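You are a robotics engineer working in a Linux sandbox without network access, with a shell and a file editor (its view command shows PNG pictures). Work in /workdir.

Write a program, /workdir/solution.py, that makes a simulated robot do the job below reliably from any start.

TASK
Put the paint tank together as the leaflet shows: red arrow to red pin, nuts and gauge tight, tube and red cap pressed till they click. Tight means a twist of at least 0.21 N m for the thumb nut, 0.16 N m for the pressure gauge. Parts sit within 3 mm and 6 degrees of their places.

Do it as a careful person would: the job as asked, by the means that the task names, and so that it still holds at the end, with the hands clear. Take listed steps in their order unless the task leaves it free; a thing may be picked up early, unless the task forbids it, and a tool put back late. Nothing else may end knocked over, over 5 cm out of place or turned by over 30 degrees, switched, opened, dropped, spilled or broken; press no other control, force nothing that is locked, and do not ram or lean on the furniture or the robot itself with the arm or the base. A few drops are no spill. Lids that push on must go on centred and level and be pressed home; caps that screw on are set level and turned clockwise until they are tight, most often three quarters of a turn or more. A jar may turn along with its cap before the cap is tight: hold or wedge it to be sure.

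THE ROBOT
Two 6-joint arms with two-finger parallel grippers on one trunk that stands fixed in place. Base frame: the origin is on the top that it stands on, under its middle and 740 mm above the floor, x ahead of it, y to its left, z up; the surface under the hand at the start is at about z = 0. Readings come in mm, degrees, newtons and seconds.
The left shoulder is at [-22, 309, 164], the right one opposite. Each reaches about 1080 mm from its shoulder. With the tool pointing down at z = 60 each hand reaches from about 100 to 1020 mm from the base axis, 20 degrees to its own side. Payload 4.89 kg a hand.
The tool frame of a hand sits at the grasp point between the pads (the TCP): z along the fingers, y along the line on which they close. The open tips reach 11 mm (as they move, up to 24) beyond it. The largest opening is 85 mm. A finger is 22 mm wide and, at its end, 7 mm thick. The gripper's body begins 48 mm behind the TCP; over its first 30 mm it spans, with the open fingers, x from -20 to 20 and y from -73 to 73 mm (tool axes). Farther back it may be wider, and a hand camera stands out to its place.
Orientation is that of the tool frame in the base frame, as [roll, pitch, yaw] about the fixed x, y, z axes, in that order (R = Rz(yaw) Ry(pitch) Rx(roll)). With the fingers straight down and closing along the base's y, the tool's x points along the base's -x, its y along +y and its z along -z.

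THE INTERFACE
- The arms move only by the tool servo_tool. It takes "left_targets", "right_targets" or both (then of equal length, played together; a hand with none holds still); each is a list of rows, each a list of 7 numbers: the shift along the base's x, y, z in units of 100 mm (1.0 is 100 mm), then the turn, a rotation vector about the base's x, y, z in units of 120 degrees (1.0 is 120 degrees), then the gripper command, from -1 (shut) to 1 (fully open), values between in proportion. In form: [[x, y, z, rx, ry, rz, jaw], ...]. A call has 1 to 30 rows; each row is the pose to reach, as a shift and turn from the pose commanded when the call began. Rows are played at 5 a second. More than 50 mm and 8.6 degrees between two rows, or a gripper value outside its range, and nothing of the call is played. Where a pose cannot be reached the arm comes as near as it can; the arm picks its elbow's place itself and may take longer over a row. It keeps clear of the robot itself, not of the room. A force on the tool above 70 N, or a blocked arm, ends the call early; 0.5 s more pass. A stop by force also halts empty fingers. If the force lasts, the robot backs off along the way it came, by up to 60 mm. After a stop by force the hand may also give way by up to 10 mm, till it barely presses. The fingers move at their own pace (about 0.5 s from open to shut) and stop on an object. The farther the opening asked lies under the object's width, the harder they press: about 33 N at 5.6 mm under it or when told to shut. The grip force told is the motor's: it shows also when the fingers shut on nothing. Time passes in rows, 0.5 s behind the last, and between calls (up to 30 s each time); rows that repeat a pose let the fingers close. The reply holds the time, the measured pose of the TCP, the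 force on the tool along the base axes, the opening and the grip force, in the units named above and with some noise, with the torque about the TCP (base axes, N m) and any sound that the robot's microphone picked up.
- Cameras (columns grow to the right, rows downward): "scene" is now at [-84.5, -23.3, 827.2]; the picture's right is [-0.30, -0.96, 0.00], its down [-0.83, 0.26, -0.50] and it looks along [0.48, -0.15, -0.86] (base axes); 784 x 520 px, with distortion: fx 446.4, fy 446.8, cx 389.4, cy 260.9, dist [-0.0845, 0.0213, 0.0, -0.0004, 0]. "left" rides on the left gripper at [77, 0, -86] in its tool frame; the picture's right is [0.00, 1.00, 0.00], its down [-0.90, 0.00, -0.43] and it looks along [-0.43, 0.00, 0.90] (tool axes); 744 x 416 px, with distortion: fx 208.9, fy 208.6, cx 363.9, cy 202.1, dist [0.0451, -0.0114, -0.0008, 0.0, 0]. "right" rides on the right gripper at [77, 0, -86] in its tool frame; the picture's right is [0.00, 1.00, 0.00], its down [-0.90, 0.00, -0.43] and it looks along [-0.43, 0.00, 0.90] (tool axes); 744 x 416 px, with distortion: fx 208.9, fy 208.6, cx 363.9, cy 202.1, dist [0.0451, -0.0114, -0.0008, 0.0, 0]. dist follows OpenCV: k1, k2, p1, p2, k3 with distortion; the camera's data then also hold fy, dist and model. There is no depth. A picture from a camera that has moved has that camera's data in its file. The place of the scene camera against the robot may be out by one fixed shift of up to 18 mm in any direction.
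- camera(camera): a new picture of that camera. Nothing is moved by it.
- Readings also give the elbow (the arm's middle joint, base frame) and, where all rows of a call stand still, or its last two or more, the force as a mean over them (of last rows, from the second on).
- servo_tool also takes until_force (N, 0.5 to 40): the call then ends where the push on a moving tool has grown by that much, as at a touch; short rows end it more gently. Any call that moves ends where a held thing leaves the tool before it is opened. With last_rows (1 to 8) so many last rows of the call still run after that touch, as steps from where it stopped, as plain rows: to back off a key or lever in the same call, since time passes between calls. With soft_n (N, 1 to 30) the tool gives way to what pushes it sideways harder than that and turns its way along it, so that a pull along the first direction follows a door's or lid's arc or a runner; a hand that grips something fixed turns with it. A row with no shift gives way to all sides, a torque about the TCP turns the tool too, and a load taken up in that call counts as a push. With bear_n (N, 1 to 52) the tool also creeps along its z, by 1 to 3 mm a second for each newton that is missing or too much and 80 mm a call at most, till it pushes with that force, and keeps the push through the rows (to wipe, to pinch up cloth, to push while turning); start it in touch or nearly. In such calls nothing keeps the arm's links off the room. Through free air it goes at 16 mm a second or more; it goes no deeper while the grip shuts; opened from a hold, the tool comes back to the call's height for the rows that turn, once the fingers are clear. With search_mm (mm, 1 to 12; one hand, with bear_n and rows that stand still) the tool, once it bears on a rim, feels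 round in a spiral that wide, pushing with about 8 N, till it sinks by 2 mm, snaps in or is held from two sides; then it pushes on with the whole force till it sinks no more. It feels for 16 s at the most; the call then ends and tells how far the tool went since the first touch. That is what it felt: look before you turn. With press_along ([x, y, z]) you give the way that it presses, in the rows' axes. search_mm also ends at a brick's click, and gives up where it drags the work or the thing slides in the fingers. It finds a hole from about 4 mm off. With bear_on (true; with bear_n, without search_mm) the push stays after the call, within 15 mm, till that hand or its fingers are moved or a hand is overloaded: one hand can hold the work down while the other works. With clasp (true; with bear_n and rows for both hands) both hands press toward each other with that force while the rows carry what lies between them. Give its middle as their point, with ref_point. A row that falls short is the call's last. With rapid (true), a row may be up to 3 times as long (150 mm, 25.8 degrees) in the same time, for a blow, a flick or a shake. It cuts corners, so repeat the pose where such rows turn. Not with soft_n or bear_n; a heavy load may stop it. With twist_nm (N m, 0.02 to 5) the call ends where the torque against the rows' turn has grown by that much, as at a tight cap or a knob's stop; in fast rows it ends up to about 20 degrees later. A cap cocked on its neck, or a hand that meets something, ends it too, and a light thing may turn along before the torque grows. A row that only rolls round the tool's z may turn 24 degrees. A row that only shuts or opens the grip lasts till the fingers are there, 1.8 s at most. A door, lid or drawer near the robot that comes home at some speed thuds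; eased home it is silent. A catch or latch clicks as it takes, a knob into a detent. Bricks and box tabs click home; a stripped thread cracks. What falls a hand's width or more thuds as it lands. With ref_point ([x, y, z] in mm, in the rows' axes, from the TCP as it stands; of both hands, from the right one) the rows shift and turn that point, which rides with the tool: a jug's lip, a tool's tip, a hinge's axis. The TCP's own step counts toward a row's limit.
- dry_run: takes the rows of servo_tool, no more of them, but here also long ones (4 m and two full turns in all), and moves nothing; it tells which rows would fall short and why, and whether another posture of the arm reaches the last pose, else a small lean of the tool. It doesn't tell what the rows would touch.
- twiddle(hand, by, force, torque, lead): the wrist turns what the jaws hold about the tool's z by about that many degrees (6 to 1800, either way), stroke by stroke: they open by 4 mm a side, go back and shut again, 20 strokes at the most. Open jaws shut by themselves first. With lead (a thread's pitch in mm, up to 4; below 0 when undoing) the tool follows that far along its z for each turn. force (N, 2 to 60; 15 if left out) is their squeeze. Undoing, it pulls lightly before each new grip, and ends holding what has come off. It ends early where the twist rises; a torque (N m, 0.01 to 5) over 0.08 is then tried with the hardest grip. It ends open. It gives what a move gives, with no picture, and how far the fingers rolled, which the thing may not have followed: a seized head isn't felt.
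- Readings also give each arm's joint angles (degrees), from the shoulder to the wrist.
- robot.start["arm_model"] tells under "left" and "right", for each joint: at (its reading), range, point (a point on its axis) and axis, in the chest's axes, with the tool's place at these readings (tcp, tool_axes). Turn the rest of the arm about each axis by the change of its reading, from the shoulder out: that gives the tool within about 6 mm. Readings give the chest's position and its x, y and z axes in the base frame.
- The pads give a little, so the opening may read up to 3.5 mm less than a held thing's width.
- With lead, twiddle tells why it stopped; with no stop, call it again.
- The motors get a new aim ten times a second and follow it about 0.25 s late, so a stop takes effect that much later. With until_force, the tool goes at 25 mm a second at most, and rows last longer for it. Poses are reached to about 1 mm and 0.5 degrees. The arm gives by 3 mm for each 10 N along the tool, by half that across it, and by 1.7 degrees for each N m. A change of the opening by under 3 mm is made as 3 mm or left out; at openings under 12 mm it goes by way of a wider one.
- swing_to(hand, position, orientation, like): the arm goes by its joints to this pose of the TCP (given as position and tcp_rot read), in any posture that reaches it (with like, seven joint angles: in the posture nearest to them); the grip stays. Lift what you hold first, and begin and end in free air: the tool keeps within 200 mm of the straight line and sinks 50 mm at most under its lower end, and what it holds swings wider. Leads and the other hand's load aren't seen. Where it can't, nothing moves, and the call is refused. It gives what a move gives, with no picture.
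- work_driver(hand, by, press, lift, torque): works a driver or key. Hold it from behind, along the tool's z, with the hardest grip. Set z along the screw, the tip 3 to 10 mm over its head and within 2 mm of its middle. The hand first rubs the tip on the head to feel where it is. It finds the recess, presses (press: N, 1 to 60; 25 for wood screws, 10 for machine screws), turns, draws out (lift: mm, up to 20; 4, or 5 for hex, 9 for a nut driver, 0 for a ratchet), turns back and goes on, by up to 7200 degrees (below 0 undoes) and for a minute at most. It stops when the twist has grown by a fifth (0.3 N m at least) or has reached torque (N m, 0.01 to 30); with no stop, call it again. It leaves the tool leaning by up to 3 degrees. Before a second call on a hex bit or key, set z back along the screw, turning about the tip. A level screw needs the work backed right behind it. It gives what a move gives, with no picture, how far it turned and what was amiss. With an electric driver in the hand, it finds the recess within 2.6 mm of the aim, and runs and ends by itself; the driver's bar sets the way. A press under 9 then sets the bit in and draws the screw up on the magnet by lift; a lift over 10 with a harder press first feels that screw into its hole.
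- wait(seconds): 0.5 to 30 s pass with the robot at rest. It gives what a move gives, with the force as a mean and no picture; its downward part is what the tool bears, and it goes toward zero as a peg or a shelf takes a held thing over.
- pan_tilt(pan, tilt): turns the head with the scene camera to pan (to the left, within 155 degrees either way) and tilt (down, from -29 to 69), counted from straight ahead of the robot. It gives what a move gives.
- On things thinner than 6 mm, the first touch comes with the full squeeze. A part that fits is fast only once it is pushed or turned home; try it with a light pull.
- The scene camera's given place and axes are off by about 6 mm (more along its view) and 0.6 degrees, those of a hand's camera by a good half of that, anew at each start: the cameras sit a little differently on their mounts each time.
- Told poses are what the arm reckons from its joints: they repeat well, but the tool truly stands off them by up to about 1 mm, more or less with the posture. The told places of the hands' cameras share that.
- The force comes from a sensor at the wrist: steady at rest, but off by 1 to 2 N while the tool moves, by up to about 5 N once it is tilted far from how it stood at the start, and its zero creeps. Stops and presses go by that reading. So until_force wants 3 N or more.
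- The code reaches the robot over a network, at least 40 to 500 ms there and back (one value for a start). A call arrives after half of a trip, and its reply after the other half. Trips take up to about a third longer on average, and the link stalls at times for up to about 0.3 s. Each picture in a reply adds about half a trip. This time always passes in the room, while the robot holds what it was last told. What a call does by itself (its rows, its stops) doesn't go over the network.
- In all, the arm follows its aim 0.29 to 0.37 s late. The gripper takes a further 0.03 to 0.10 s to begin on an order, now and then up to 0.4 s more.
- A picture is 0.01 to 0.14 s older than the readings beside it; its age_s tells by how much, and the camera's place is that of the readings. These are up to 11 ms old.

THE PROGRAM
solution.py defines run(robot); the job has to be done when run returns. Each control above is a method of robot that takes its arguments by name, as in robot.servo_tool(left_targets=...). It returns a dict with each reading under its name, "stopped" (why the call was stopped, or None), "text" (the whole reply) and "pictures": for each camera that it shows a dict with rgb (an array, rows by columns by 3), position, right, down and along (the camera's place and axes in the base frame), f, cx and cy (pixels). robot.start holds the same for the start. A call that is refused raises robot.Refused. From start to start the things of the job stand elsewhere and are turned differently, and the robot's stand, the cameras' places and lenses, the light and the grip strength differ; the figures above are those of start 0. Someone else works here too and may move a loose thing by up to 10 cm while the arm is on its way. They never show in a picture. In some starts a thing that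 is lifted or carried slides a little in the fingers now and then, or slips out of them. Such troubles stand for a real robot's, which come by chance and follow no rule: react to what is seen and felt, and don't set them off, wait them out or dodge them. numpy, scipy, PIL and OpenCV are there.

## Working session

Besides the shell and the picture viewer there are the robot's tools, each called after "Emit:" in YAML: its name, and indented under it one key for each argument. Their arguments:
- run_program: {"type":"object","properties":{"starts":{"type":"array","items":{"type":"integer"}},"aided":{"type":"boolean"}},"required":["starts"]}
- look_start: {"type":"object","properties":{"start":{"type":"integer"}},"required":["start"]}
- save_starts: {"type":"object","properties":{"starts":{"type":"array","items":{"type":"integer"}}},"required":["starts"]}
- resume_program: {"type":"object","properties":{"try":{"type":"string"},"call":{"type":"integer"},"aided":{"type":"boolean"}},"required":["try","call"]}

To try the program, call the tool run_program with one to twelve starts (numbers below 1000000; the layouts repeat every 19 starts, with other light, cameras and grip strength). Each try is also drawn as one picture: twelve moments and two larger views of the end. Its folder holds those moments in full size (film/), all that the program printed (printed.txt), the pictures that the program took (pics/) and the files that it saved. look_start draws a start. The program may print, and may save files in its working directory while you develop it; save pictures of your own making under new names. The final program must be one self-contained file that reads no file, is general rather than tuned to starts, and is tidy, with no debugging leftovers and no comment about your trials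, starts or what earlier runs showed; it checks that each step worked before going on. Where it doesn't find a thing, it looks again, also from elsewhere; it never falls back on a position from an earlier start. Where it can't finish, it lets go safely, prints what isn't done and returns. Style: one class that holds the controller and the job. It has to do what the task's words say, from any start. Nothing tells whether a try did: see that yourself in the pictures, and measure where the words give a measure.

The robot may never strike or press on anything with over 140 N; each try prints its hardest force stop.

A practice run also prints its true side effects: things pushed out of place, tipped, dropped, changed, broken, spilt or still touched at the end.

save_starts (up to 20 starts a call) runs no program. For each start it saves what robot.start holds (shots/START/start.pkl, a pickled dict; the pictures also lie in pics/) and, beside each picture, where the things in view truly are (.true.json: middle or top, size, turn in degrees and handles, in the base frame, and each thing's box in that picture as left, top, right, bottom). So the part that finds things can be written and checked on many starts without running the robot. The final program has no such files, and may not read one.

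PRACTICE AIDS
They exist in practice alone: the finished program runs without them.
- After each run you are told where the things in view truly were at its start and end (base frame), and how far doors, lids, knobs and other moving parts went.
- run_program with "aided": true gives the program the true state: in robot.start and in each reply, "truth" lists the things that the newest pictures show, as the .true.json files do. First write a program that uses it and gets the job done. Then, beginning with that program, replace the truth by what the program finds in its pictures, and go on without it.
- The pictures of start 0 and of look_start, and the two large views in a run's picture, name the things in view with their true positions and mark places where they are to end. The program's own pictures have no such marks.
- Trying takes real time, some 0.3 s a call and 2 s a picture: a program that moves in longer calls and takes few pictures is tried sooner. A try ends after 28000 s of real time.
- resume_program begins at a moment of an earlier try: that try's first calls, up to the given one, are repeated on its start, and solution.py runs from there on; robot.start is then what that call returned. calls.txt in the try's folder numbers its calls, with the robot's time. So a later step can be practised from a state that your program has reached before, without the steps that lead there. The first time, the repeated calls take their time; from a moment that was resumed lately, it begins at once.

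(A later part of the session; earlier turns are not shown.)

```bash
cd /workdir && cat src/4_survey.py src/5_handle.py
```

```text
    # ------------------------------------------------------------------ finding the things

    def find_wall(self, views):
        """The y of the side wall, where the grey top meets the warmer wall on the tank's right."""
        x, y = np.meshgrid(np.arange(150, 700, 12.0), self.tank.place[1] - np.arange(150, 700, 3.0))
        points = np.dstack([x, y, 0 * x])
        score = sum(self.contrast(view, "warm", points, np.array([0, 7.0, 0])).mean(1)
                    for view in views)
        return y[np.argmax(score), 0] if score.max() > 0.35 else None

    def find_leaflet(self, views):
        """The leaflet on its sloping stand behind the tank, by the edges of the white sheet."""
        half, share = LEAFLET_WIDTH / 2, np.linspace(0.03, 0.9, 10)[:, None]
        flank = share * (LEAFLET_DEPTH, 0, LEAFLET_HEIGHT)
        points = np.vstack([np.linspace((0, -half + 8, 3), (0, half - 8, 3), 24),
                            flank + (0, half, 3), flank + (0, -half, 3)])
        gaps = np.repeat([(-1.0, 0, 0), (0, 1, 0), (0, -1, 0)], (24, 10, 10), 0)
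        best = np.array([self.tank.place[0] + 230, self.tank.place[1], 0.0])
        for spans, steps in (((130, 200, 6), (8, 10, 3)), ((10, 12, 3), (2, 2, 1))):
            poses = best + np.stack(np.meshgrid(*(np.arange(-a, a + 1, b) for a, b
                                                  in zip(spans, steps))), -1).reshape(-1, 3)
            axes = np.swapaxes(spin("z", poses[:, 2:]), 1, 2)
            moved = (poses * (1, 1, 0))[:, None] + points @ axes
            score = sum(self.contrast(view, "light", moved, gaps @ axes * max(steps[0], 4)).mean(1)
                        for view in views)
            best = poses[np.argmax(score)]
        return Thing("leaflet", best * (1, 1, 0), best[2]) if score.max() > 0.5 else None

    def search(self, kind, views, middle, span, behind=()):
        """The places where views agree that a thing of a kind stands, the surest first."""
        sightings = [(place, score) for view in views
                     for place, score in self.scan(view, RINGS[kind], middle, span, behind)
                     if score > LEAST_SCORE[kind] and self.on_table(place)]
        places = []
        while sightings:
            votes = [sum(s for q, s in sightings if apart(p, q) < 10) for p, _ in sightings]
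            best = sightings[np.argmax(votes)][0]
            places.append(np.mean([q for q, _ in sightings if apart(best, q) < 10], 0))
            sightings = [(q, s) for q, s in sightings if apart(best, q) > 22]
        return places

    def on_table(self, place):
        """Whether a place lies on the free part of the top."""
        return (min(apart(place, base) for base in (*self.base.values(), (0, 0))) > 80
                and (self.wall is None or place[1] > self.wall)
                and (self.leaflet is None or self.leaflet_gap(place * (1, 1, 0)) > 0))

    def find_mark(self, views, place, out, z):
        """The angle round a place at which a red mark shows, or None."""
        angles = np.arange(0, 360, 1.0)
        redness = np.zeros(len(angles))
        for view in views:
            pixels = self.project(view, place + polar(out, angles[:, None], z))
            red = (self.sample(view.red, pixels) - self.sample(view.warm, pixels)).mean(1)
            red = np.convolve(np.r_[red[-1], red, red[0]], np.ones(3) / 3, "valid")
            redness += np.maximum(red - np.median(red), 0) * self.sample(view.free, pixels).min(1)
        if redness.max() < 0.25:
            return None
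        near = (np.abs(wrap(angles - angles[np.argmax(redness)])) < 16) & (redness > redness.max() / 2)
        return bearing(polar(redness[near], angles[near]).sum(0))

    def measure(self, item, views, guesses, slack):
        """A thing's pose near the guess that the views bear out best, or None if there is none."""
        behind = [other for other in self.things + [self.held] if other not in (item, None)
                  and (item.kind, other.kind) != ("liner", "tank") and item is not self.held]
        best, most = None, 0.55
        for guess in guesses:
            pose, support = self.fit(views, DETAILS[item.kind], guess, slack, behind)
            if support > most and apart(pose, guess) < 8:
                best, most = pose, support + 0.02
        return best

    def locate(self, item, views, span):
        """Finds a standing thing again within a span of where it was; true if it shows."""
        mark = {"tank": (BOLT_CIRCLE, np.linspace(FLANGE_Z, PIN_Z, 6)),
                "cover": (ARROW_CIRCLE + np.linspace(-5, 5, 5), PLATE)}.get(item.kind)
        others = [other for other in self.things if other.kind == item.kind and other is not item]
        guesses = [(*item.place, item.yaw, 0, 0)]
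        for place in self.search(item.kind, views, item.place, span)[:4]:
            yaw = self.find_mark(views, place, *mark) if mark else item.yaw
            if yaw is not None and all(apart(place, other.place) > 15 for other in others):
                guesses.insert(-1, (*place, yaw, 0, 0))
        pose = self.measure(item, views, guesses, (3, 3, 0, 2 * bool(mark), 0, 0))
        if pose is not None:
            item.place, item.yaw = pose[:3], pose[3]
            self.place_block()
        return pose is not None

    def place_block(self):
        """Puts the block that holds the gauge and the tube where those two are."""
        gauge, tube = self.loose("gauge"), self.loose("tube")
        if gauge and tube and abs(apart(gauge[0].place, tube[0].place) - BLOCK_PITCH) < 10:
            self.block.yaw = bearing(tube[0].place - gauge[0].place)
        if tube:
            self.block.place = tube[0].place * (1, 1, 0) - polar(BLOCK_PITCH / 2, self.block.yaw)

    def loose(self, kind):
        return [item for item in self.things if item.kind == kind and item.spot is None]

    def fitted(self, kind):
        return [item for item in self.things if item.kind == kind and item.spot is not None]

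    def on_tank(self, spot, z):
        return self.tank.place + polar(spot[0], self.tank.yaw + spot[1], z)

    def follow_tank(self, views, span=20):
        """Finds the tank again, by its cover once that is on; true if it shows."""
        guide = (self.fitted("cover") or [self.tank])[0]
        if not self.locate(guide, views, span):
            return False
        self.tank.place, self.tank.yaw = guide.place * (1, 1, 0), guide.yaw
        for item in self.things:
            if item.spot is not None:
                item.place, item.yaw = self.on_tank(item.spot, item.place[2]), guide.yaw
        return True

    def look_from(self, point, yaw):
        """A picture from the clear pose that is nearest to the one wished for."""
        steps = (0, -40, 40, -90, 90)
        options = np.array([(x, y, z, turn) for x in steps for y in steps for z in (0, 60)
                            for turn in (0, -15, 15, -30, 30)])
        points = point + options[:, :3]
        axes = np.array([tool_axes(yaw + turn) for turn in options[:, 3]])
        room = self.clearance(self.solve(points, axes))
        best = np.argmax(np.minimum(room, 20) - 0.1 * np.linalg.norm(options, axis=1))
        if room[best] < 5:
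            raise Setback("the arm has no room for a look")
        self.travel(points[best], axes[best])
        return self.look()

    def tour(self):
        """Pictures of the whole top, from above the tank and from both of its sides."""
        side = self.wall - self.tank.place[1] + 220
        self.set_fingers(OPEN)
        views = []
        for x, y, z, yaw in ((45, 0, 260, 0), (100, 150, 340, 0), (0, 25, 400, 90),
                             (-60, 230, 340, 180), (-45, 0, 260, 180), (0, side, 340, 180),
                             (0, -25, 400, -90), (130, side, 340, 0)):
            try:
                views.append(self.look_from(self.tank.place + (x, y, z), yaw))
            except Setback as trouble:
                print(f"a view is left out: {trouble}")
        return views

    def park(self):
        """Takes the hand up and out of the way."""
        inward = 0 if self.hand == "left" else 130
        self.travel(self.base[self.hand] * (1, 1, 0) + (330, inward, 450), tool_axes(0))

    def calibrate(self, views):
        """Finds how the hand's camera sits on its mount, from views of the tank at several yaws."""
        self.mount[self.hand] = np.zeros(6)
        marks = [(view, self.project(view, place + FLANGE_Z * UP)) for view in views
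                 for place in self.search("tank", [view], self.tank.place, 40)[:1]]
        if len(marks) < 3:
            raise Setback("the hand's camera doesn't see the tank")

        def misses(values):
            self.mount[self.hand] = values[2:]
            return np.concatenate([self.project(view, np.r_[values[:2], FLANGE_Z]) - pixel
                                   for view, pixel in marks] + [values[2:5] / 4, values[5:] / 0.5])

        rough = least_squares(misses, np.r_[self.tank.place[:2], np.zeros(6)], loss="soft_l1").x
        self.mount[self.hand], self.tank.place = rough[2:], np.r_[rough[:2], 0]
        pin = self.find_mark(views, self.tank.place, BOLT_CIRCLE, np.linspace(FLANGE_Z, PIN_Z, 6))
        if pin is None:
            raise Setback("the red pin is not to be seen")
        pose, support = self.fit(views, DETAILS["tank"], (*self.tank.place, pin, 0, 0),
                                 (5, 5, 0, 3, 0, 0), mount=self.hand)
        if support < 0.5:
            raise Setback("the views of the tank disagree")
        self.tank.place, self.tank.yaw = pose[:3], pose[3]

    def seated(self, item, views):
        """The pose of a part in its seat, or None if the views don't show it there."""
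        seat = SEATS[item.kind]
        guesses = [(*self.on_tank(item.spot, z), self.tank.yaw, 0, 0) for z in {seat.rest, seat.home}]
        slack = (3, 3, 2, 2 * (item.kind == "cover"), 2, 2) if item.kind in WIDE else (0.3, 0.3, 4, 0, 0, 0)
        return self.measure(item, views, guesses, slack)

    def take_stock(self, views):
        """Finds all parts that are still to be fitted; the one in turn may be in its seat."""
        kind, spot = self.steps[0]
        self.things = [self.tank] + [item for item in self.things if item.spot is not None
                                     and (item.kind, item.spot) != (kind, spot)]
        item = Thing(kind, self.on_tank(spot, SEATS[kind].rest), self.tank.yaw, spot)
        if self.seated(item, views) is not None:
            self.things.append(item)
        for kind in ("liner", "cover", "gasket", "tube", "gauge", "nut", "cap"):
            missing = sum(step[0] == kind for step in STEPS) - len(self.fitted(kind))
            middle = np.array([*self.tank.place[:2], REST.get(kind, 0.0)])
            for place in self.search(kind, views, middle, 420, self.things) if missing else ():
                item = Thing(kind, place)
                if len(self.loose(kind)) < missing and self.locate(item, views, 12):
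                    self.things.append(item)
        self.place_block()
        self.things.append(self.block)

    def survey(self):
        """Finds the tank and the room round it, sets up the hand's camera, and takes stock."""
        views = [self.view(*named) for named in self.robot.start["pictures"].items()]
        self.tank = Thing("tank", self.search("tank", views, np.array([400.0, -100, 0]), 550)[0])
        self.block = Thing("block", (0, 0, 0))
        self.things = [self.tank]
        self.wall, self.leaflet = self.find_wall(views), self.find_leaflet(views)
        self.hand = "left"
        self.park()
        self.hand = "right"
        views = self.tour()
        self.calibrate(views)
        self.wall, self.leaflet = self.find_wall(views), self.find_leaflet(views)
        self.take_stock(views)

    # ------------------------------------------------------------------ handling a part

    @staticmethod
    def holds(kind):
        """The ways to hold a part: what each costs, the tool's pose and its way back from there.

        The pose and the way are given in the part's frame.
        """
        grip = GRIPS[kind]
        for lean in range(-grip.lean, grip.lean + 1, 5):
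            slant = np.radians(abs(lean))
            corner = (tip_reach(grip.width) - grip.depth) * np.cos(slant) + 11 * np.sin(slant)
            contact = np.array([grip.out, 0, max(grip.height, corner + 2)])
            for yaw in (90, -90) if grip.out or kind == "cover" else (90,):
                axes = spin("y", 3 * (kind == "liner")) @ tool_axes(yaw, lean)
                cost, point = 0.06 * abs(lean) + 0.05 * max(lean, 0), contact - grip.depth * axes[:, 2]
                yield cost, (point, axes, UP)
                if abs(lean) > 15 and kind not in REST:
                    yield cost + 0.2, (point, axes, -axes[:, 2])

    def approach(self, item, hold, place, yaw, stops, opening):
        """The merit of the best way to hold a part at a place, and the part's yaw for it.

        The stops are those of the way there, in the part's frame.
        """
        yaws = np.array([yaw]) if item.kind == "cover" else yaw + np.arange(0, 360, 4.0)
        turns = spin("z", yaws[:, None])
        postures = [self.solve(place + turns @ (hold[0] + stop), turns @ hold[1]) for stop in stops]
        room = self.clearance(np.vstack(postures), opening, item).reshape(len(stops), -1).min(0)
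        roll = np.nan_to_num(np.abs(postures[0][:, 5]) + 0.3 * np.abs(
            postures[0][:, 5] - self.posture()[5]))
        merit = np.minimum(room, 6) + 0.05 * np.minimum(room, 25) - 0.003 * roll
        for axes in self.shunned:
            merit -= 2.5 * (np.linalg.norm(turn_between(axes, turns @ hold[1]), axis=1) < 25)
        return merit.max(), yaws[np.argmax(merit)]

    def seat_approach(self, item, hold, spot):
        """The same for a part's seat, which lies at a radius and an angle on the tank."""
        seat = SEATS[item.kind]
        low = max(seat.rest + 8, seat.lowest + 20 * (item.kind == "liner"), 128 * (item.kind == "gasket"))
        return self.approach(item, hold, self.on_tank(spot, low), self.tank.yaw,
                             np.outer((0, seat.rim + SEAT_HOVER - low), UP), GRIPS[item.kind].opening)

    def choose_hold(self, item, spot):
        """The hold that suits both where a part lies and where it goes: merit, hold and yaw."""
        best = -np.inf, None, None
        for cost, hold in sorted(self.holds(item.kind), key=lambda option: option[0]):
            if best[0] > 7 - cost:
                break
            stops = np.outer((0, HOVER / 2, HOVER), hold[2])
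            merit, yaw = self.approach(item, hold, item.place, item.yaw, stops, GRIPS[item.kind].opening)
            if merit - cost > best[0]:
                merit = min(merit, self.seat_approach(item, hold, spot)[0])
            if merit - cost > best[0]:
                best = merit - cost, hold, yaw
        return best

    def pick(self, item, spot):
        """Takes up a part, after a last look at it from close by."""
        grip = GRIPS[item.kind]
        self.set_fingers(grip.opening)
        for _ in range(3):
            planned = item.place
            _, hold, yaw = self.choose_hold(item, spot)
            way = spin("z", yaw) @ hold[2]
            self.travel(*tool_pose(hold, item.place + HOVER * way, yaw))
            self.way_out = way
            if not self.locate(item, [self.look()], 40):
                raise Setback(f"the {item.kind} is not where it was")
            yaw = item.yaw if item.kind == "cover" else yaw
            if apart(item.place, planned) < 4:
                break
        self.move(*tool_pose(hold, item.place + (HOVER - 10) * way, yaw), step=8)
        if not self.move(*tool_pose(hold, item.place, yaw), step=5, until_force=8):
            raise Setback(f"something is in the way to the {item.kind}")
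        self.set_fingers(0)
        if not self.grips(item):
            raise Setback(f"the fingers missed the {item.kind}")
        self.things.remove(item)
        self.held = item
        guess = np.array([*item.place, yaw, 0, 0])
        self.note_hold(guess)
        wide = item.kind in WIDE
        self.regard([guess], (3, 3, 0, 2 * (item.kind == "cover"), 2 * wide, 2 * wide))
        self.rise()

    def note_hold(self, pose):
        """Notes where the tool is on the held part, which has a pose."""
        point, axes = self.pose()
        offset = point - pose[:3]
        if not GRIPS[self.held.kind].out:
            offset -= axes[:, 1] * ((offset - GRIPS[self.held.kind].height * stance(pose)[:, 2]) @ axes[:, 1])
        self.hold = offset @ stance(pose), stance(pose).T @ axes

    def held_pose(self):
        """The pose of the held part, by the tool's pose and the hold."""
        point, axes = self.pose()
        own = axes @ self.hold[1].T
        tilt = np.degrees(np.cross(UP, own[:, 2]))
        upright = Rotation.from_rotvec(-tilt, degrees=True).as_matrix() @ own
        self.held.place = point - own @ self.hold[0]
        self.held.yaw = bearing(upright[:, 0])
        return np.r_[self.held.place, self.held.yaw, tilt[:2]]

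    def regard(self, guesses, slack):
        """Measures how the part sits in the fingers."""
        pose = self.measure(self.held, [self.look()], guesses, slack)
        if pose is not None:
            self.note_hold(pose)

    def check_slide(self):
        """Measures how far the part has slid down in the fingers."""
        kind, pose = self.held.kind, self.held_pose()
        slack = (1, 1, 3, 2 * (kind == "cover"), 2, 2) if kind in WIDE else (0, 0, 3, 0, 0, 0)
        self.regard([pose - (0, 0, slide, 0, 0, 0) for slide in (0, 4, 8, 12)], slack)

    def sight_tank(self, axes):
        """Finds the tank from where the held part doesn't hide it, with the tool turned as given."""
        sides = [(40, 190, 150), (40, -190, 150), (40, 210, 230), (40, -210, 230)]
        ahead = [] if self.held.kind in WIDE else [(46, 0, 182), (46, 0, 240), (90, 0, 300)]
        points = self.tank.place + COVER_Z * UP - np.array(ahead + sides) @ axes.T
        room = self.clearance(self.solve(points, np.array([axes] * len(points))))
        for point in points[room > 5]:
            self.travel(point, axes)
            view = self.look()
            self.held_pose()
            if self.follow_tank([view], 130):
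                return
        raise Setback("the tank is not to be seen")

    def bring(self, spot):
        """Carries the held part over its seat, measured afresh; gives the part's yaw there."""
        item = self.held
        for _ in range(3):
            planned = self.on_tank(spot, 0)
            yaw = self.seat_approach(item, self.hold, spot)[1]
            self.sight_tank(tool_pose(self.hold, planned, yaw)[1])
            if apart(planned, self.on_tank(spot, 0)) < 6:
                break
        yaw = self.tank.yaw if item.kind == "cover" else yaw
        self.travel(*tool_pose(self.hold, self.on_tank(spot, SEATS[item.kind].rim + SEAT_HOVER), yaw))
        return yaw

    def insert(self, spot, yaw):
        """Lowers the held part into its seat, and tries close by where it meets the rim."""
        kind, seat = self.held.kind, SEATS[self.held.kind]
        aim = self.on_tank(spot, 0) - polar(LINER_SWING * (kind == "liner"), yaw)
        for nudge in [np.zeros(3), *polar(1.1, np.arange(0, 360, 60)), *polar(2.2, np.arange(15, 360, 30))]:
            self.check_slide()
            self.move(*tool_pose(self.hold, aim + nudge + UP * (seat.rim + 4), yaw), step=5, until_force=4)
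            point, axes = tool_pose(self.hold, aim + nudge + UP * seat.lowest, yaw)
            point[2] = max(point[2], COLLAR_Z + 2 + np.abs(axes[2]) @ (11, 7, tip_reach(0)))
            self.move(point, axes, step=2, until_force=4)
            if kind in THREADS and self.held_pose()[2] > seat.entered:
                self.play(np.zeros((5, 3)), np.zeros((5, 3)), bear_n=6, search_mm=3.5,
                          press_along=[0, 0, -1])
            foot = self.held_pose()[2]
            if foot < seat.entered:
                return
            self.shift(UP * (seat.rim + 6 - foot), step=12)
        raise Setback(f"the {kind} doesn't go into its seat")

    def release(self):
        """Lets go of the held part and lifts the hand off it."""
        item, self.held = self.held, None
        self.things.append(item)
        self.set_fingers(GRIPS[item.kind].opening)
        self.rise()
```

```bash
cd /workdir && cat src/6_job.py src/9_run.py mk.sh tail_quick.py tail_dev.py devlog.py ed.py off.py brief.py lg.sh; cat fake.py; ls runs | tail -20; nproc
```

```text
    # ------------------------------------------------------------------ the steps

    def inspect(self, item, reach, opening):
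        """Looks at a fitted part from straight above and gives its pose.

        The hand is left over it so that it can come down to a reach above the part's foot.
        """
        hold = (UP * reach, tool_axes(90))
        yaw = self.approach(item, hold, item.place, self.tank.yaw, (0, HOVER * UP), opening)[1]
        self.travel(*tool_pose(hold, item.place + HOVER * UP, yaw))
        view = self.look()
        self.follow_tank([view])
        pose = self.seated(item, [view])
        if pose is None:
            raise Setback(f"the {item.kind} is not to be seen in its seat")
        return pose

    def screw(self, item):
        """Turns a part down its thread until it is tight."""
        grip, (lead, torque) = GRIPS[item.kind], THREADS[item.kind]
        reach, seat = grip.height + grip.depth, SEATS[item.kind]
        self.set_fingers(grip.opening)
        place = self.inspect(item, reach, grip.opening)[:3]
        place[2] = np.clip(place[2], seat.home, seat.rest)
        axes = self.pose()[1]
        self.move(place + UP * (reach + HOVER - 10), axes, step=8)
        if not self.move(place + UP * reach, axes, step=5, until_force=8):
            raise Setback(f"something is in the way to the {item.kind}")
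        tight = False
        for _ in range(5):
            self.call("twiddle", hand=self.hand, by=1800, force=20, torque=torque, lead=lead)
            tight = "rose to the torque" in self.reply["text"]
            if tight:
                break
        self.set_fingers(grip.opening)
        self.rise()
        item.place[2] = seat.home
        if not tight or self.inspect(item, reach, grip.opening)[2] > seat.home + 2.5:
            raise Setback(f"the {item.kind} is not tight")

    def press(self, item):
        """Presses a part with the shut fingertips until it clicks."""
        reach = item.bulk[-1][-1] + tip_reach(0)
        place = self.inspect(item, reach, 0)[:3]
        if self.snapped:
            return
        self.set_fingers(0)
        self.move(place + UP * (reach + 8), self.pose()[1], step=5, until_force=4)
        self.shift(-16 * UP, step=2, until_force=4)
        for _ in range(14):
            if self.snapped or self.reading("ft_force")[2] > 55:
                break
            self.shift(-2 * UP)
        self.rise()
        if not self.snapped:
            raise Setback(f"the {item.kind} doesn't click")
        item.place[2] = SEATS[item.kind].home

    def install(self, kind, spot):
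        """Fetches a part and sets it into its seat."""
        if not self.held:
            if not self.loose(kind):
                raise Setback(f"no {kind} is to be seen")
            self.pick(max(self.loose(kind), key=lambda item: self.choose_hold(item, spot)[0]), spot)
        item, self.snapped = self.held, False
        self.insert(spot, self.bring(spot))
        self.release()
        item.spot, item.place, item.yaw = spot, self.on_tank(spot, SEATS[kind].rest), self.tank.yaw
        return item

    def do_step(self, kind, spot):
        """One step of the leaflet, from wherever an earlier attempt has left it."""
        there = [item for item in self.fitted(kind) if item.spot == spot]
        item = there[0] if there else self.install(kind, spot)
        if kind in THREADS:
            self.screw(item)
        elif kind in ("tube", "cap"):
            self.press(item)
        else:
            self.set_fingers(OPEN)
            self.inspect(item, 200 - item.place[2], OPEN)

    def recover(self):
        """Gets the hand clear after a setback and, if it is empty, looks at everything anew."""
        if not self.held:
            self.set_fingers(min(self.width() + 12, OPEN))
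        self.rise()
        if not self.held:
            views = self.tour()
            self.follow_tank(views, 130)
            self.take_stock(views)

    def work(self):
        self.survey()
        while self.steps:
            for attempt in range(ATTEMPTS):
                try:
                    if attempt:
                        self.recover()
                    self.do_step(*self.steps[0])
                    break
                except Setback as trouble:
                    print(f"setback: {trouble}")
                    self.shunned.append(self.heading)
            else:
                break
            self.steps.pop(0)
            self.shunned.clear()
        self.park()
        print("not done:", self.steps)


def run(robot):
    PaintTankJob(robot).work()
#!/bin/bash
# builds core.py (importable) and solution.py; an optional dev tail replaces the entry point
cd /workdir; cat src/[0-8]_*.py > core.py
if [ -n "$1" ]; then cat core.py $1 > solution.py; else cat core.py src/9_run.py > solution.py; fi
python3 -m py_compile solution.py

def run(robot):
    import sys; sys.path.insert(0,'/workdir'); import devlog
    J=PaintTankJob(robot)
    J.screw=lambda item: J.inspect(item, GRIPS[item.kind].height+GRIPS[item.kind].depth, GRIPS[item.kind].opening)
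    devlog.instrument(J,robot)
    J.work()

def run(robot):
    import sys; sys.path.insert(0,'/workdir'); import devlog
    J=PaintTankJob(robot)
    devlog.instrument(J,robot)
    J.work()
wrap=lambda d:(d+180)%360-180
import pickle, os, time, traceback, copy, cv2, numpy as np
def instrument(job, robot, trace=('pick','bring','insert','release','inspect','screw','press','recover','sight_tank','take_stock','regard','locate')):
    """saves every view with its readings, for offline work, and prints a trace"""
    np.set_printoptions(precision=1,suppress=True,linewidth=220)
    os.makedirs('views',exist_ok=True); n=[0]; old=job.view; calls=[0]
    log=open('log.txt','w')
    def say(*a): print(*a,file=log,flush=True)
    job.say=say
    def state(): return copy.deepcopy({k:(v if k not in('things','tank','block','leaflet','held') else None) for k,v in vars(job).items() if not callable(v) and k not in('robot','reply')})
    def th(t): return t and dict(vars(t))
    def view(camera,picture):
        v=old(camera,picture)
        r={k:x for k,x in job.reply.items() if k not in('pictures','arm_model')}
        p={k:x for k,x in picture.items() if k!='rgb'}; p['png']=cv2.imencode('.png',picture['rgb'])[1]
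        who=[f.name for f in traceback.extract_stack() if f.filename.endswith('solution.py')]
        pickle.dump(dict(camera=camera,picture=p,reply=r,state=state(),who=who,things=[th(t) for t in job.things],held=th(job.held),leaflet=th(job.leaflet),truth=last.get('truth'),call=calls[0]),open('views/%03d.pkl'%n[0],'wb')); v.n=n[0]
        t=last.get('truth'); t=t.get('things',[]) if isinstance(t,dict) else t or []
        k=job.held.kind if job.held else job.steps[0][0] if job.steps else 'tank'
        say('      view',n[0],'call',calls[0],who[-3:-1],[(x['name'][-5:],x['centre'][:2],x['foot_top_z'][0],x['yaw'],x['tilt']) for x in t if 'paint tank' in x['name'] or (k in x['name'] and (k!='nut' or np.hypot(*(np.array(x['centre'][:2])-r['right_position'][:2]))<60))])
        n[0]+=1
        return v
    last={}
    class Wrap:
        def __getattr__(s,a):
            f=getattr(robot,a)
            if a in('start','Refused'): return f
            def g(**k):
                r=f(**k); calls[0]+=1
                if a=='camera': last['truth']=r.get('truth'); return r
                extra=[l[:150] for l in r['text'].split('\n') if l and not l.startswith(('left_','right_','left joints','right joints','chest','head','time_s','hardest press','stops so far'))]
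                if extra: say('      call',calls[0],a,r['time_s'],r['right_position'],'F',r['right_ft_force'],'w',r['right_grip_width'],[e.replace('the force on the tool changed by as much as was asked','TOUCH').split('; the commanded')[0] for e in extra])
                return r
            return g
    job.robot=Wrap(); job.view=view
    def hook(name):
        f=getattr(job,name)
        def g(*a,**k):
            tag=[getattr(x,'kind',x) for x in a if isinstance(x,(tuple,str,float,int)) or hasattr(x,'kind')]
            h0=job.held and job.held_pose()
            if name not in('regard','locate','release','sight_tank','bring'): say('%s %s call %d t %.0f'%(name,tag,calls[0],job.reply['time_s']))
            try: r=f(*a,**k)
            except Exception as e: say('   !!',name,repr(e)); raise
            if name=='regard': say('   regard',h0[:3],'->',wrap(job.held_pose()-h0))
            if name=='locate' and len(a[1])==1: say('   locate',a[0].kind,r,a[0].place,round(a[0].yaw,1))
            if name=='inspect': say('   inspect',r,'off',None if r is None else np.array(r[:2])-job.on_tank(a[0].spot,0)[:2])
            if name=='pick': say('   hold lean %.0f'%np.degrees(np.arcsin(-job.hold[1][2,0])),'w',job.width(),job.posture())
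            if name=='insert': say('   foot',job.held_pose(),job.reading('ft_force'))
            if name=='take_stock': say('  ',[(t.kind,*t.place[:2].round().astype(int).tolist()) for t in job.things])
            return r
        setattr(job,name,g)
    for name in trace:
        if hasattr(job,name): hook(name)
    pickle.dump({k:x for k,x in robot.start.items() if k!='pictures'},open('views/start.pkl','wb'))
def sub(f,*pairs):
    f='/workdir/src/'+f; s=open(f).read()
    for a,b in pairs:
        assert a in s,(f,a)
        s=s.replace(a,b)
    open(f,'w').write(s)
def cut(f,a,b,new):
    f='/workdir/src/'+f; s=open(f).read(); i=s.index(a); j=s.index(b,i) if b else len(s); open(f,'w').write(s[:i]+new+s[j:])
import pickle, json, numpy as np, cv2
from types import SimpleNamespace as NS
from PIL import Image
import core
from core import *
def job(s):
    d=pickle.load(open(f'shots/{s}/start.pkl','rb')); return PaintTankJob(NS(start=d,Refused=Exception))
def truth(s):
    th={}
    for c in ['scene','left','right']:
        for t in json.load(open(f'shots/{s}/pics/000_{c}.true.json'))['things']: th[(t['name'],tuple(t['centre']))]=t
    return list(th.values())
import glob
def mk(d):
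    if d is None: return None
    t=Thing(d['kind'],d['place'],d['yaw']); vars(t).update(d); return t
def restore(J,d):
    J.reply=d['reply']; vars(J).update(copy.deepcopy(d['state'])); J.things=[mk(copy.deepcopy(t)) for t in d['things']]; J.held=mk(copy.deepcopy(d['held'])); J.leaflet=mk(d['leaflet'])
    J.tank=next((t for t in J.things if t.kind=='tank'),None); J.block=next((t for t in J.things if t.kind=='block'),Thing('block',(0,0,0)))
import copy
def load(run,which=None,mount=True):
    J=PaintTankJob(NS(start=pickle.load(open(f'{run}/views/start.pkl','rb')),Refused=Exception)); V=[]
    for i,f in enumerate(sorted(glob.glob(f'{run}/views/[0-9]*.pkl'))):
        if which is not None and i not in which: continue
        d=pickle.load(open(f,'rb')); p=d['picture']; p['rgb']=cv2.imdecode(p['png'],1)
        J.reply=d['reply']
        if mount and 'state' in d: restore(J,d)
        v=J.view(d['camera'],p); v.rgb=p['rgb']; v.d=d; v.n=i; V.append(v)
    return J,V
def raw(run,which,cols=2):
    J,V=load(run,which); sheet([cv2.putText(v.rgb.copy(),str(v.n),(5,20),0,.7,(0,255,0),2) for v in V],cols)
def things(V):
    out={}
    for v in V:
        t=v.d['truth']
        for x in (t.get('things',[]) if isinstance(t,dict) else t or []): out[(x['name'],tuple(x['centre']))]=x
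    return list(out.values())
def draw(J,v,rings,pose,zoom=3,half=None,reach=1.5):
    pose=np.array(pose,float); c=J.project(v,pose[:3]+UP*rings[0].top)
    P=[J.project(v,pose[:3]+J.outline(r,(v.origin-pose[:3])@stance(pose))[0]@stance(pose).T) for r in rings]
    half=half or int(np.abs(np.vstack(P)-c).max()+10); zoom=330/(2*half)
    M=np.array([[zoom,0,165-zoom*c[0]],[0,zoom,165-zoom*c[1]]])
    im=cv2.warpAffine((255*(v.rgb/255.)**.7).astype(np.uint8),M,(330,330),flags=cv2.INTER_CUBIC)
    for u in np.vstack(P):
        cv2.circle(im,tuple(np.round((M@[*u,1])*16).astype(int).tolist()),12,(0,255,0),-1,cv2.LINE_AA,4)
    cv2.putText(im,str(getattr(v,'n','')),(3,14),0,.5,(0,255,255))
    return im
def sheet(ims,cols=6,out='pics/a.png'):
    ims=ims+[ims[0]*0]*(-len(ims)%cols)
    Image.fromarray(np.vstack([np.hstack(ims[i:i+cols]) for i in range(0,len(ims),cols)])).save(out)
import sys,re
# brief.py run...: one line per part
for run in sys.argv[1:]:
    print('==',run); line=''; n=0
    for l in open(f'/workdir/runs/{run}/log.txt'):
        l=re.sub(r'np.float64|\'| +(?= )','',l.strip())
        if l.startswith('pick'): print(line); line=l.split(',')[0][6:]+' '+l.split(']')[-1].replace(' call ','c').split(' t')[0]
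        elif l.startswith('hold'): line+=' lean'+l.split()[2]+' w'+l.split()[4]
        elif l.startswith('regard'):
            d=[float(x) for x in l.split('->')[1].strip(' []').split()]
            if max(map(abs,d[:3]))>1.2 or max(map(abs,d[4:]))>1: line+=' R(%s)'%' '.join('%.1f'%x for x in d[:3]+(d[4:] if max(map(abs,d[4:]))>1 else []))
        elif 'TOUCH' in l: line+='.'
        elif l.startswith('foot'): line+=' foot'+l.split('[')[1].split()[2]
        elif l.startswith('inspect') and ' off ' in l: line+=' z%s off%s'%(l.split('[')[1].split()[2],l.split('off')[1])
        elif l.startswith('!!') and l.split()[1] in('pick','bring','insert','inspect','press','screw','recover'): line+=' !!'+l.split('Setback')[-1][:45]
        elif l.startswith('locate') and 'False' in l: line+=' [no %s]'%l.split()[1]
        elif l.startswith('call') and ('heard' in l or 'leant' in l or 'limit' in l): line+=' <%s c%s>'%(re.search(r'heard: \w+|\w+ leant|limit at \d+',l).group(0),l.split()[1])
        elif l.startswith('call') and 'twiddle' in l: line+=' tw'+''.join(re.findall(r'rolled: (\d+)',l))+('T' if 'rose to' in l else '')
    print(line)
#!/bin/bash
# lg.sh run [from] [to]: compact log
grep -v "'tour'" runs/$1/log.txt | grep -v -E "\['(hardest press|stops so far)[^']*'\]" | sed -E "s/'(hardest press|stops so far)[^']*', //; s/np.float64//g; s/\.0([],)])/\1/g; s/stopped in row [0-9]* \(right hand\): //; s/servo_tool //; s/'install', //; s/, \(' tank'/ (T/; s/  */ /g; s/'//g" | grep -v -e "^release" -e "pick\] " | sed -n "${2:-1},${3:-999}p" | cut -c1-${4:-150}
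"""kinematic stand-in: runs the job's planning on true layouts, no vision"""
from off import *
import time,sys
names={'tank':'paint tank','liner':'liner','gasket':'gasket','cover':'cover','nut':'nut','gauge':'gauge','tube':'tube','cap':'cap','block':'block'}
class Fake(PaintTankJob):
    def put(s,p,R):
        q=s.solve(p[None],R[None])[0]; h=s.hand
        if np.isnan(q).any(): s.notes.append('IK'); q=s.posture()
        s.reply[h+'_position']=p; s.reply[h+'_tcp_rot']=Rotation.from_matrix(R).as_euler('xyz',degrees=True); s.reply[h+'_joint angles']=np.insert(q,2,0)
    def play(s,shifts,turns,**o):
        p,R=s.pose(); s.rows+=len(shifts)+4
        for a,b in zip(shifts,turns): s.put(p+a,Rotation.from_rotvec(b,degrees=True).as_matrix()@R)
        s.reply[s.hand+'_grip_width']=GRIPS[s.held.kind].width if s.held else s.opening
        return True
    def grips(s,item): return True
    def call(s,c,**k): s.reply['text']='rose to the torque'; s.snapped=True
    def look(s,c=None): s.snapped=True; return None
    def locate(s,item,v,span): return True
    def measure(s,item,v,g,sl): return np.array(g[0],float) if item is s.held else np.r_[g[0][:2],SEATS[item.kind].home,g[0][3:]]
    def take_stock(s,v): pass
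def world(n,moved=None):
    J=Fake(NS(start=pickle.load(open(f'shots/{n}/start.pkl','rb')),Refused=Exception)); T=truth(n); J.notes=[]; J.rows=0
    if n==13: T.append(dict(name='cap',centre=[111,-614,10],foot_top_z=[0,20],yaw=0))
    J.things=[Thing(k,(*t['centre'][:2],t['foot_top_z'][0]),t['yaw']-90) for k in names for t in T if names[k] in t['name'] and 'scrap' not in t['name']]
    J.tank=J.things[0]; J.wall=J.tank.place[1]-411; J.block=J.things[-1]; J.place_block()
    l=[t for t in T if t['name']=='leaflet' and t['centre'][1]<150][0]; J.leaflet=Thing('leaflet',np.r_[l['centre'][:2],0]-polar(96.5,l['yaw']+90),l['yaw']+90)
    J.hand='left'; J.put(J.base['left']*(1,1,0)+(330,0,450),tool_axes(0)); J.hand='right'
    return J
def one(n,J=None):
    J=J or world(n); t0=time.time(); line='%2d'%n
    v=J.tour(); line+=' views %d'%len(v)
    ch=J.choose_hold; last={}
    pk=J.pick
    def pick(item,spot,*a):
        last['p']=item.place.copy(); last['m']=ch(item,spot)[0]; return pk(item,spot,*a)
    J.pick=pick
    while J.steps:
        k,spot=J.steps[0]
        try:
            J.do_step(k,spot); line+=' %s %.0f/%+.0f'%(k[:3],last['m'],np.degrees(np.arcsin(-J.hold[1][2,0])))+('!%s'%last['p'][:2].astype(int) if last['m']<2 else '')
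        except Setback as e:
            import traceback
            line+=' <<%s %s m%.0f %s: %s>>'%(k,last['p'][:2].astype(int),last['m'],[f.name for f in traceback.extract_tb(e.__traceback__)][2:-2],e)
            it=J.held or next((t for t in J.loose(k) if apart(t.place,last['p'])<1),None)
            if it:
                if J.held: J.things.append(it); J.held=None
                it.spot,it.place,it.yaw=spot,J.on_tank(spot,SEATS[k].home),J.tank.yaw
            J.put(J.tank.place+(45,0,330),tool_axes(0))
        J.steps.pop(0)
    try: J.park()
    except Setback as e: line+=' park!'
    return line+' %s rows %d cpu %.0f'%(set(J.notes) or '',J.rows,time.time()-t0)
if __name__=='__main__':
    from multiprocessing import Pool
    with Pool(2) as p:
        for l in p.imap(one,[int(a) for a in sys.argv[1:]] or range(19)): print(l,flush=True)
014_start0
015_start1
015_start13
015_start2
015_start6
016_start1
016_start2
017_start0
018_start1
018_start2
018_start3
018_start5
019_start2
019_start3
020_start13
020_start15
020_start16
020_start4
020_start5
020_start8
2
```

```bash
cd /workdir && python brief.py 020_start13 020_start15 020_start16 020_start4 020_start5 | cut -c1-330; ls runs/020_start13
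```

```text
== 020_start13

liner c28 lean-0 w4.7 foot31.1 z12.4 off [-0.5 0.4]
gasket c53 !!(the gasket has left the fingers)
gasket c92 lean0 w10.8 R(-2.1 0.9 0.8) foot119. z112.6 off [-0.2 0.2]
cover c116 lean0 w24.1 R(0.5 -0.2 1.3). foot121.1 z120.1 off [-0. 0.]
nut c140 lean-0 w28.1. foot133.5 z132.5 off [-0.1 -0.2]
nut c163 lean0 w27.7. foot132.3 z133.3 off [0. 0.7]
nut c186 lean-0 w28.1. foot133.1 z132.9 off [0.1 0.1]
nut c209 !!(the fingers missed the nut)
nut c247 !!(the fingers missed the nut)
nut c284 lean-70 w26.6. foot132.8 z131.5 off [0.1 0.6]
gauge c309 <arm leant c311> !!(the arm was stopped: stopped in row 16 (righ <arm leant c312> <arm leant c313> <arm leant c314> <arm leant c315>
gauge c340 <arm leant c342> <arm leant c343> <arm leant c345> <arm leant c346> <arm leant c347> <arm leant c348> <arm leant c350> lean-20 w41.8 <arm leant c351> R(0.0 0.0 -1.7). foot140.4 z142. off [-0. 0.1]
tube c363 lean-10 w18.0. R(-0.1 0.0 1.5). R(0.1 -0.0 -2.0)... R(-0.0 0.0 -2.3). R(-0.1 0.0 3.0)..... R(-0.0 0.0 -2.3). R(0.1 -0.0 3.4). R(-0.0 0.0 -2.8). R(-0.1 0.0 2.4)... R(0.1 -0.0 -1.7). R(-0.0 0.0 2.7). !!("the tube doesnt go into its seat") R(0.2 0.0 -4.7).. R(-0.0 -0.0 1.4).. R(0.1 0.0 -3.2).. R(0.1 0.0 1.3). R(0.2 0.0 1.
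== 020_start15

liner c28 R(0.7 2.1 0.0) lean-0 w5.3 foot30.4 z11.3 off [1.6 1.6]
gasket c53 R(0.3 1.6 0.0) lean-20 w9.9 foot118.9 z111.5 off [-0.7 0.2]
cover c77 lean0 w23.9. foot120.5 z119.4 off [-0. -0.1]
nut c101 lean-20 w28.1. foot133.6 z132.2 off [-0. -1.5]
nut c125 lean10 w27.6. foot133.5 z132.9 off [ 0. -0.4]
nut c150 lean-65 w27.6. foot133.5 z132.2 off [ 0. -0.9]
== 020_start16

liner c28 lean-0 w5.0 foot31.4 z12.1 off [ 0.4 -0.7]
gasket c53 !!(the fingers missed the gasket)
gasket c89 !!(the fingers missed the gasket)
gasket c125 !!(the fingers missed the gasket)
gasket c161 lean-10 w10.1. foot118.9 !!(the gasket is not to be seen in its seat)
== 020_start4

liner c28 lean-0 w4.4 R(-0.7 -2.5 -0.7) foot31.5 z12.3 off [-0.1 -2.3]
gasket c53 <limit at 112 c60> !!(the fingers missed the gasket)
gasket c89 !!(the fingers missed the gasket)
gasket c125 !!(the fingers missed the gasket)
gasket c161 !!(the fingers missed the gasket)
gasket c197 lean-15 w10.4 R(-0.3 0.3 -4.1 3.0 1.6) foot117.5 z112.1 off [ 0.4 -0.1]
cover c221 lean0 w24.0. foot121. z120. off [-0. -0.]
nut c246 lean-10 w26.8 R(0.0 -0.0 5.5). R(0.0 -0.1 -1.5). foot136.7 z133.3 off [ 0.2 -0.2]
nut c276 lean-0 w26.8 R(-0.0 0.0 2.9). foot133.8 z133.2 off [0.1 0.4]
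nut c299 lean-0 w27.6. foot134. z133.9 off [ 0.2 -0.1]
nut c323 lean-0 w27.2. foot134. z132.8 off [0. 0.2]
gauge c348 lean-20 w41.6. foot142.5 z141.2 off [0.1 0.1]
tube c371 lean-25 w18.0 R(-0.1 0.0 -5.4). foot35.4 z25.1 off [-0. 0.1]. <heard: snap c401>
cap c402 lean35 w27.2.. foot150.1 z147.9 off [-0. 0.1]. <heard: snap c436>
== 020_start5

liner c28 R(1.8 0.7 0.0) lean-0 w3.5 foot29.7 z12.2 off [-0. 0.8]
gasket c53 !!(the arm fell short of its pose)
gasket c84 R(2.8 1.6 0.0) lean-55 w10.7 foot119.1 z106.8 off [-3.6 4.5]
cover c108 lean0 w24.1. R(0.2 -0.1 0.6 2.8 -0.4).... foot125.1 [no cover] z123.6 off [ 0. -0.4]
nut c152 lean-0 w28.1. foot133.8 [no cover] z131.4 off [-0.1 -1.7]
nut c176 lean0 w26.7. foot133.3 [no cover] z131.9 off [-0. -1.3]
nut c200 lean0 w27.5. foot134.1 [no cover] z130.8 off [-0.1 -1.9]
nut c224 lean-0 w26.7 <heard: thud c235> !!(the nut has left the fingers)
nut c264 lean10 w27.3 [no cover]. foot133.9 [no cover] z128.4 off [-0.1 0.4]
gauge c291 lean-25 w41.5 [no cover]. foot143.1 [no cover] !!(the gauge is not to be seen in its seat) !!(the gauge is not to be seen in its seat) [no cover] z142.6 off [-0.9 -5.7]
tube c350 lean-10 w17.7 foot32.3 z26.3 off [ 0. -4.]. <heard: snap c381>
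cap c382 lean5 w27.5............................. !!("the cap doesnt go into its seat")...................................... !!("the cap doesnt go into its seat")................................. !!("the cap doesnt go into its seat")............................... !!("the cap doesnt go into its seat")...........................
calls.txt
film
film.png
log.txt
pics
printed.txt
solution.py
views
```

View /workdir/start0/pics/000_scene.png

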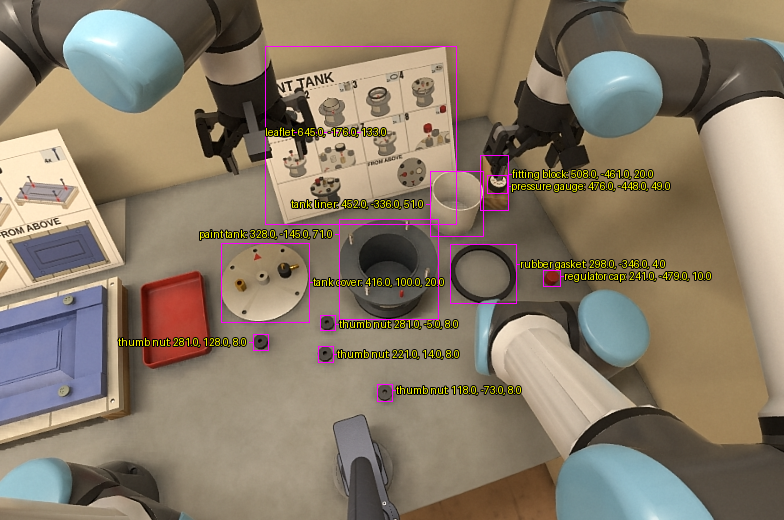

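```bash
cd /workdir && grep -h -E "short|meet" runs/0{15,16,17,18,19,20}_*/log.txt | cut -c1-260 | head -40; grep -l dry_run runs/*/solution.py; grep -h -A3 dry_run runs/*/printed.txt | head -20
```

```text
      call 59 servo_tool 111.2 [307.3, -405.7, 30.0] F [0.0, 0.7, 1.3] w 29.6 ["right hand out of reach, approached as far as the arm can: row 8 (row 8: the arm would meet the robot's body; short by 4.0 mm and 0.0 degrees)"]
      call 216 servo_tool 337.3 [188.9, -364.2, 36.1] F [3.7, -2.7, -3.9] w 44.3 ["right hand out of reach, approached as far as the arm can: row 2 (row 2: the arm would meet the robot's body; short by 5.0 mm and 0.0 degrees)"]
      call 253 servo_tool 411.2 [188.6, -365.0, 35.4] F [4.3, -2.5, -3.9] w 43.9 ["right hand out of reach, approached as far as the arm can: row 2 (row 2: the arm would meet the robot's body; short by 4.0 mm and 0.0 degrees)"]
      call 59 servo_tool 116.4 [266.8, -305.0, 32.4] F [0.6, -0.9, 0.0] w 29.5 ["right hand out of reach, approached as far as the arm can: row 8 (row 8: the arm would meet the robot's body; short by 5.0 mm and 0.0 degrees)"]
      call 95 servo_tool 185.0 [271.5, -366.0, 31.3] F [0.8, -1.4, -0.2] w 30.2 ["right hand out of reach, approached as far as the arm can: row 8 (row 8: the arm would meet the robot's body; short by 4.0 mm and 0.0 degrees)"]
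      call 131 servo_tool 257.0 [276.7, -307.4, 34.8] F [0.3, -0.5, -0.4] w 30.2 ["right hand out of reach, approached as far as the arm can: row 7 (row 7: the arm would meet the robot's body; short by 4.0 mm and 0.0 degrees)"]
      call 59 servo_tool 114.3 [288.3, -382.4, 31.2] F [-0.9, 0.4, 0.5] w 30.4 ["right hand out of reach, approached as far as the arm can: row 8 (row 8: the arm would meet the robot's body; short by 4.0 mm and 0.0 degrees)"]
      call 95 servo_tool 182.9 [289.0, -441.3, 32.8] F [-0.2, 0.2, 0.2] w 29.6 ["right hand out of reach, approached as far as the arm can: row 8 (row 8: the arm would meet the robot's body; short by 5.0 mm and 0.0 degrees)"]
      call 131 servo_tool 254.3 [296.1, -412.1, 35.2] F [-0.2, 0.4, 0.0] w 30.4 ["right hand out of reach, approached as far as the arm can: row 8 (row 8: the arm would meet the robot's body; short by 8.0 mm and 0.0 degrees)"]
      call 167 servo_tool 327.1 [291.8, -394.7, 33.2] F [-0.6, 0.9, 0.2] w 30.0 ["right hand out of reach, approached as far as the arm can: row 8 (row 8: the arm would meet the robot's body; short by 6.0 mm and 0.0 degrees)"]
      call 55 servo_tool 109.1 [151.0, -510.9, 88.5] F [0.8, 0.3, -2.1] w 29.9 ["right hand out of reach, approached as far as the arm can: row 9 (row 9: the arm would meet the robot's body; short by 28.0 mm and 0.0 degrees)"]
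   !! pick Setback('the arm fell short of its pose')
runs/003_start0/solution.pygrep: runs/015_*/log.txt: No such file or directory
grep: runs/017_*/log.txt: No such file or directory
```

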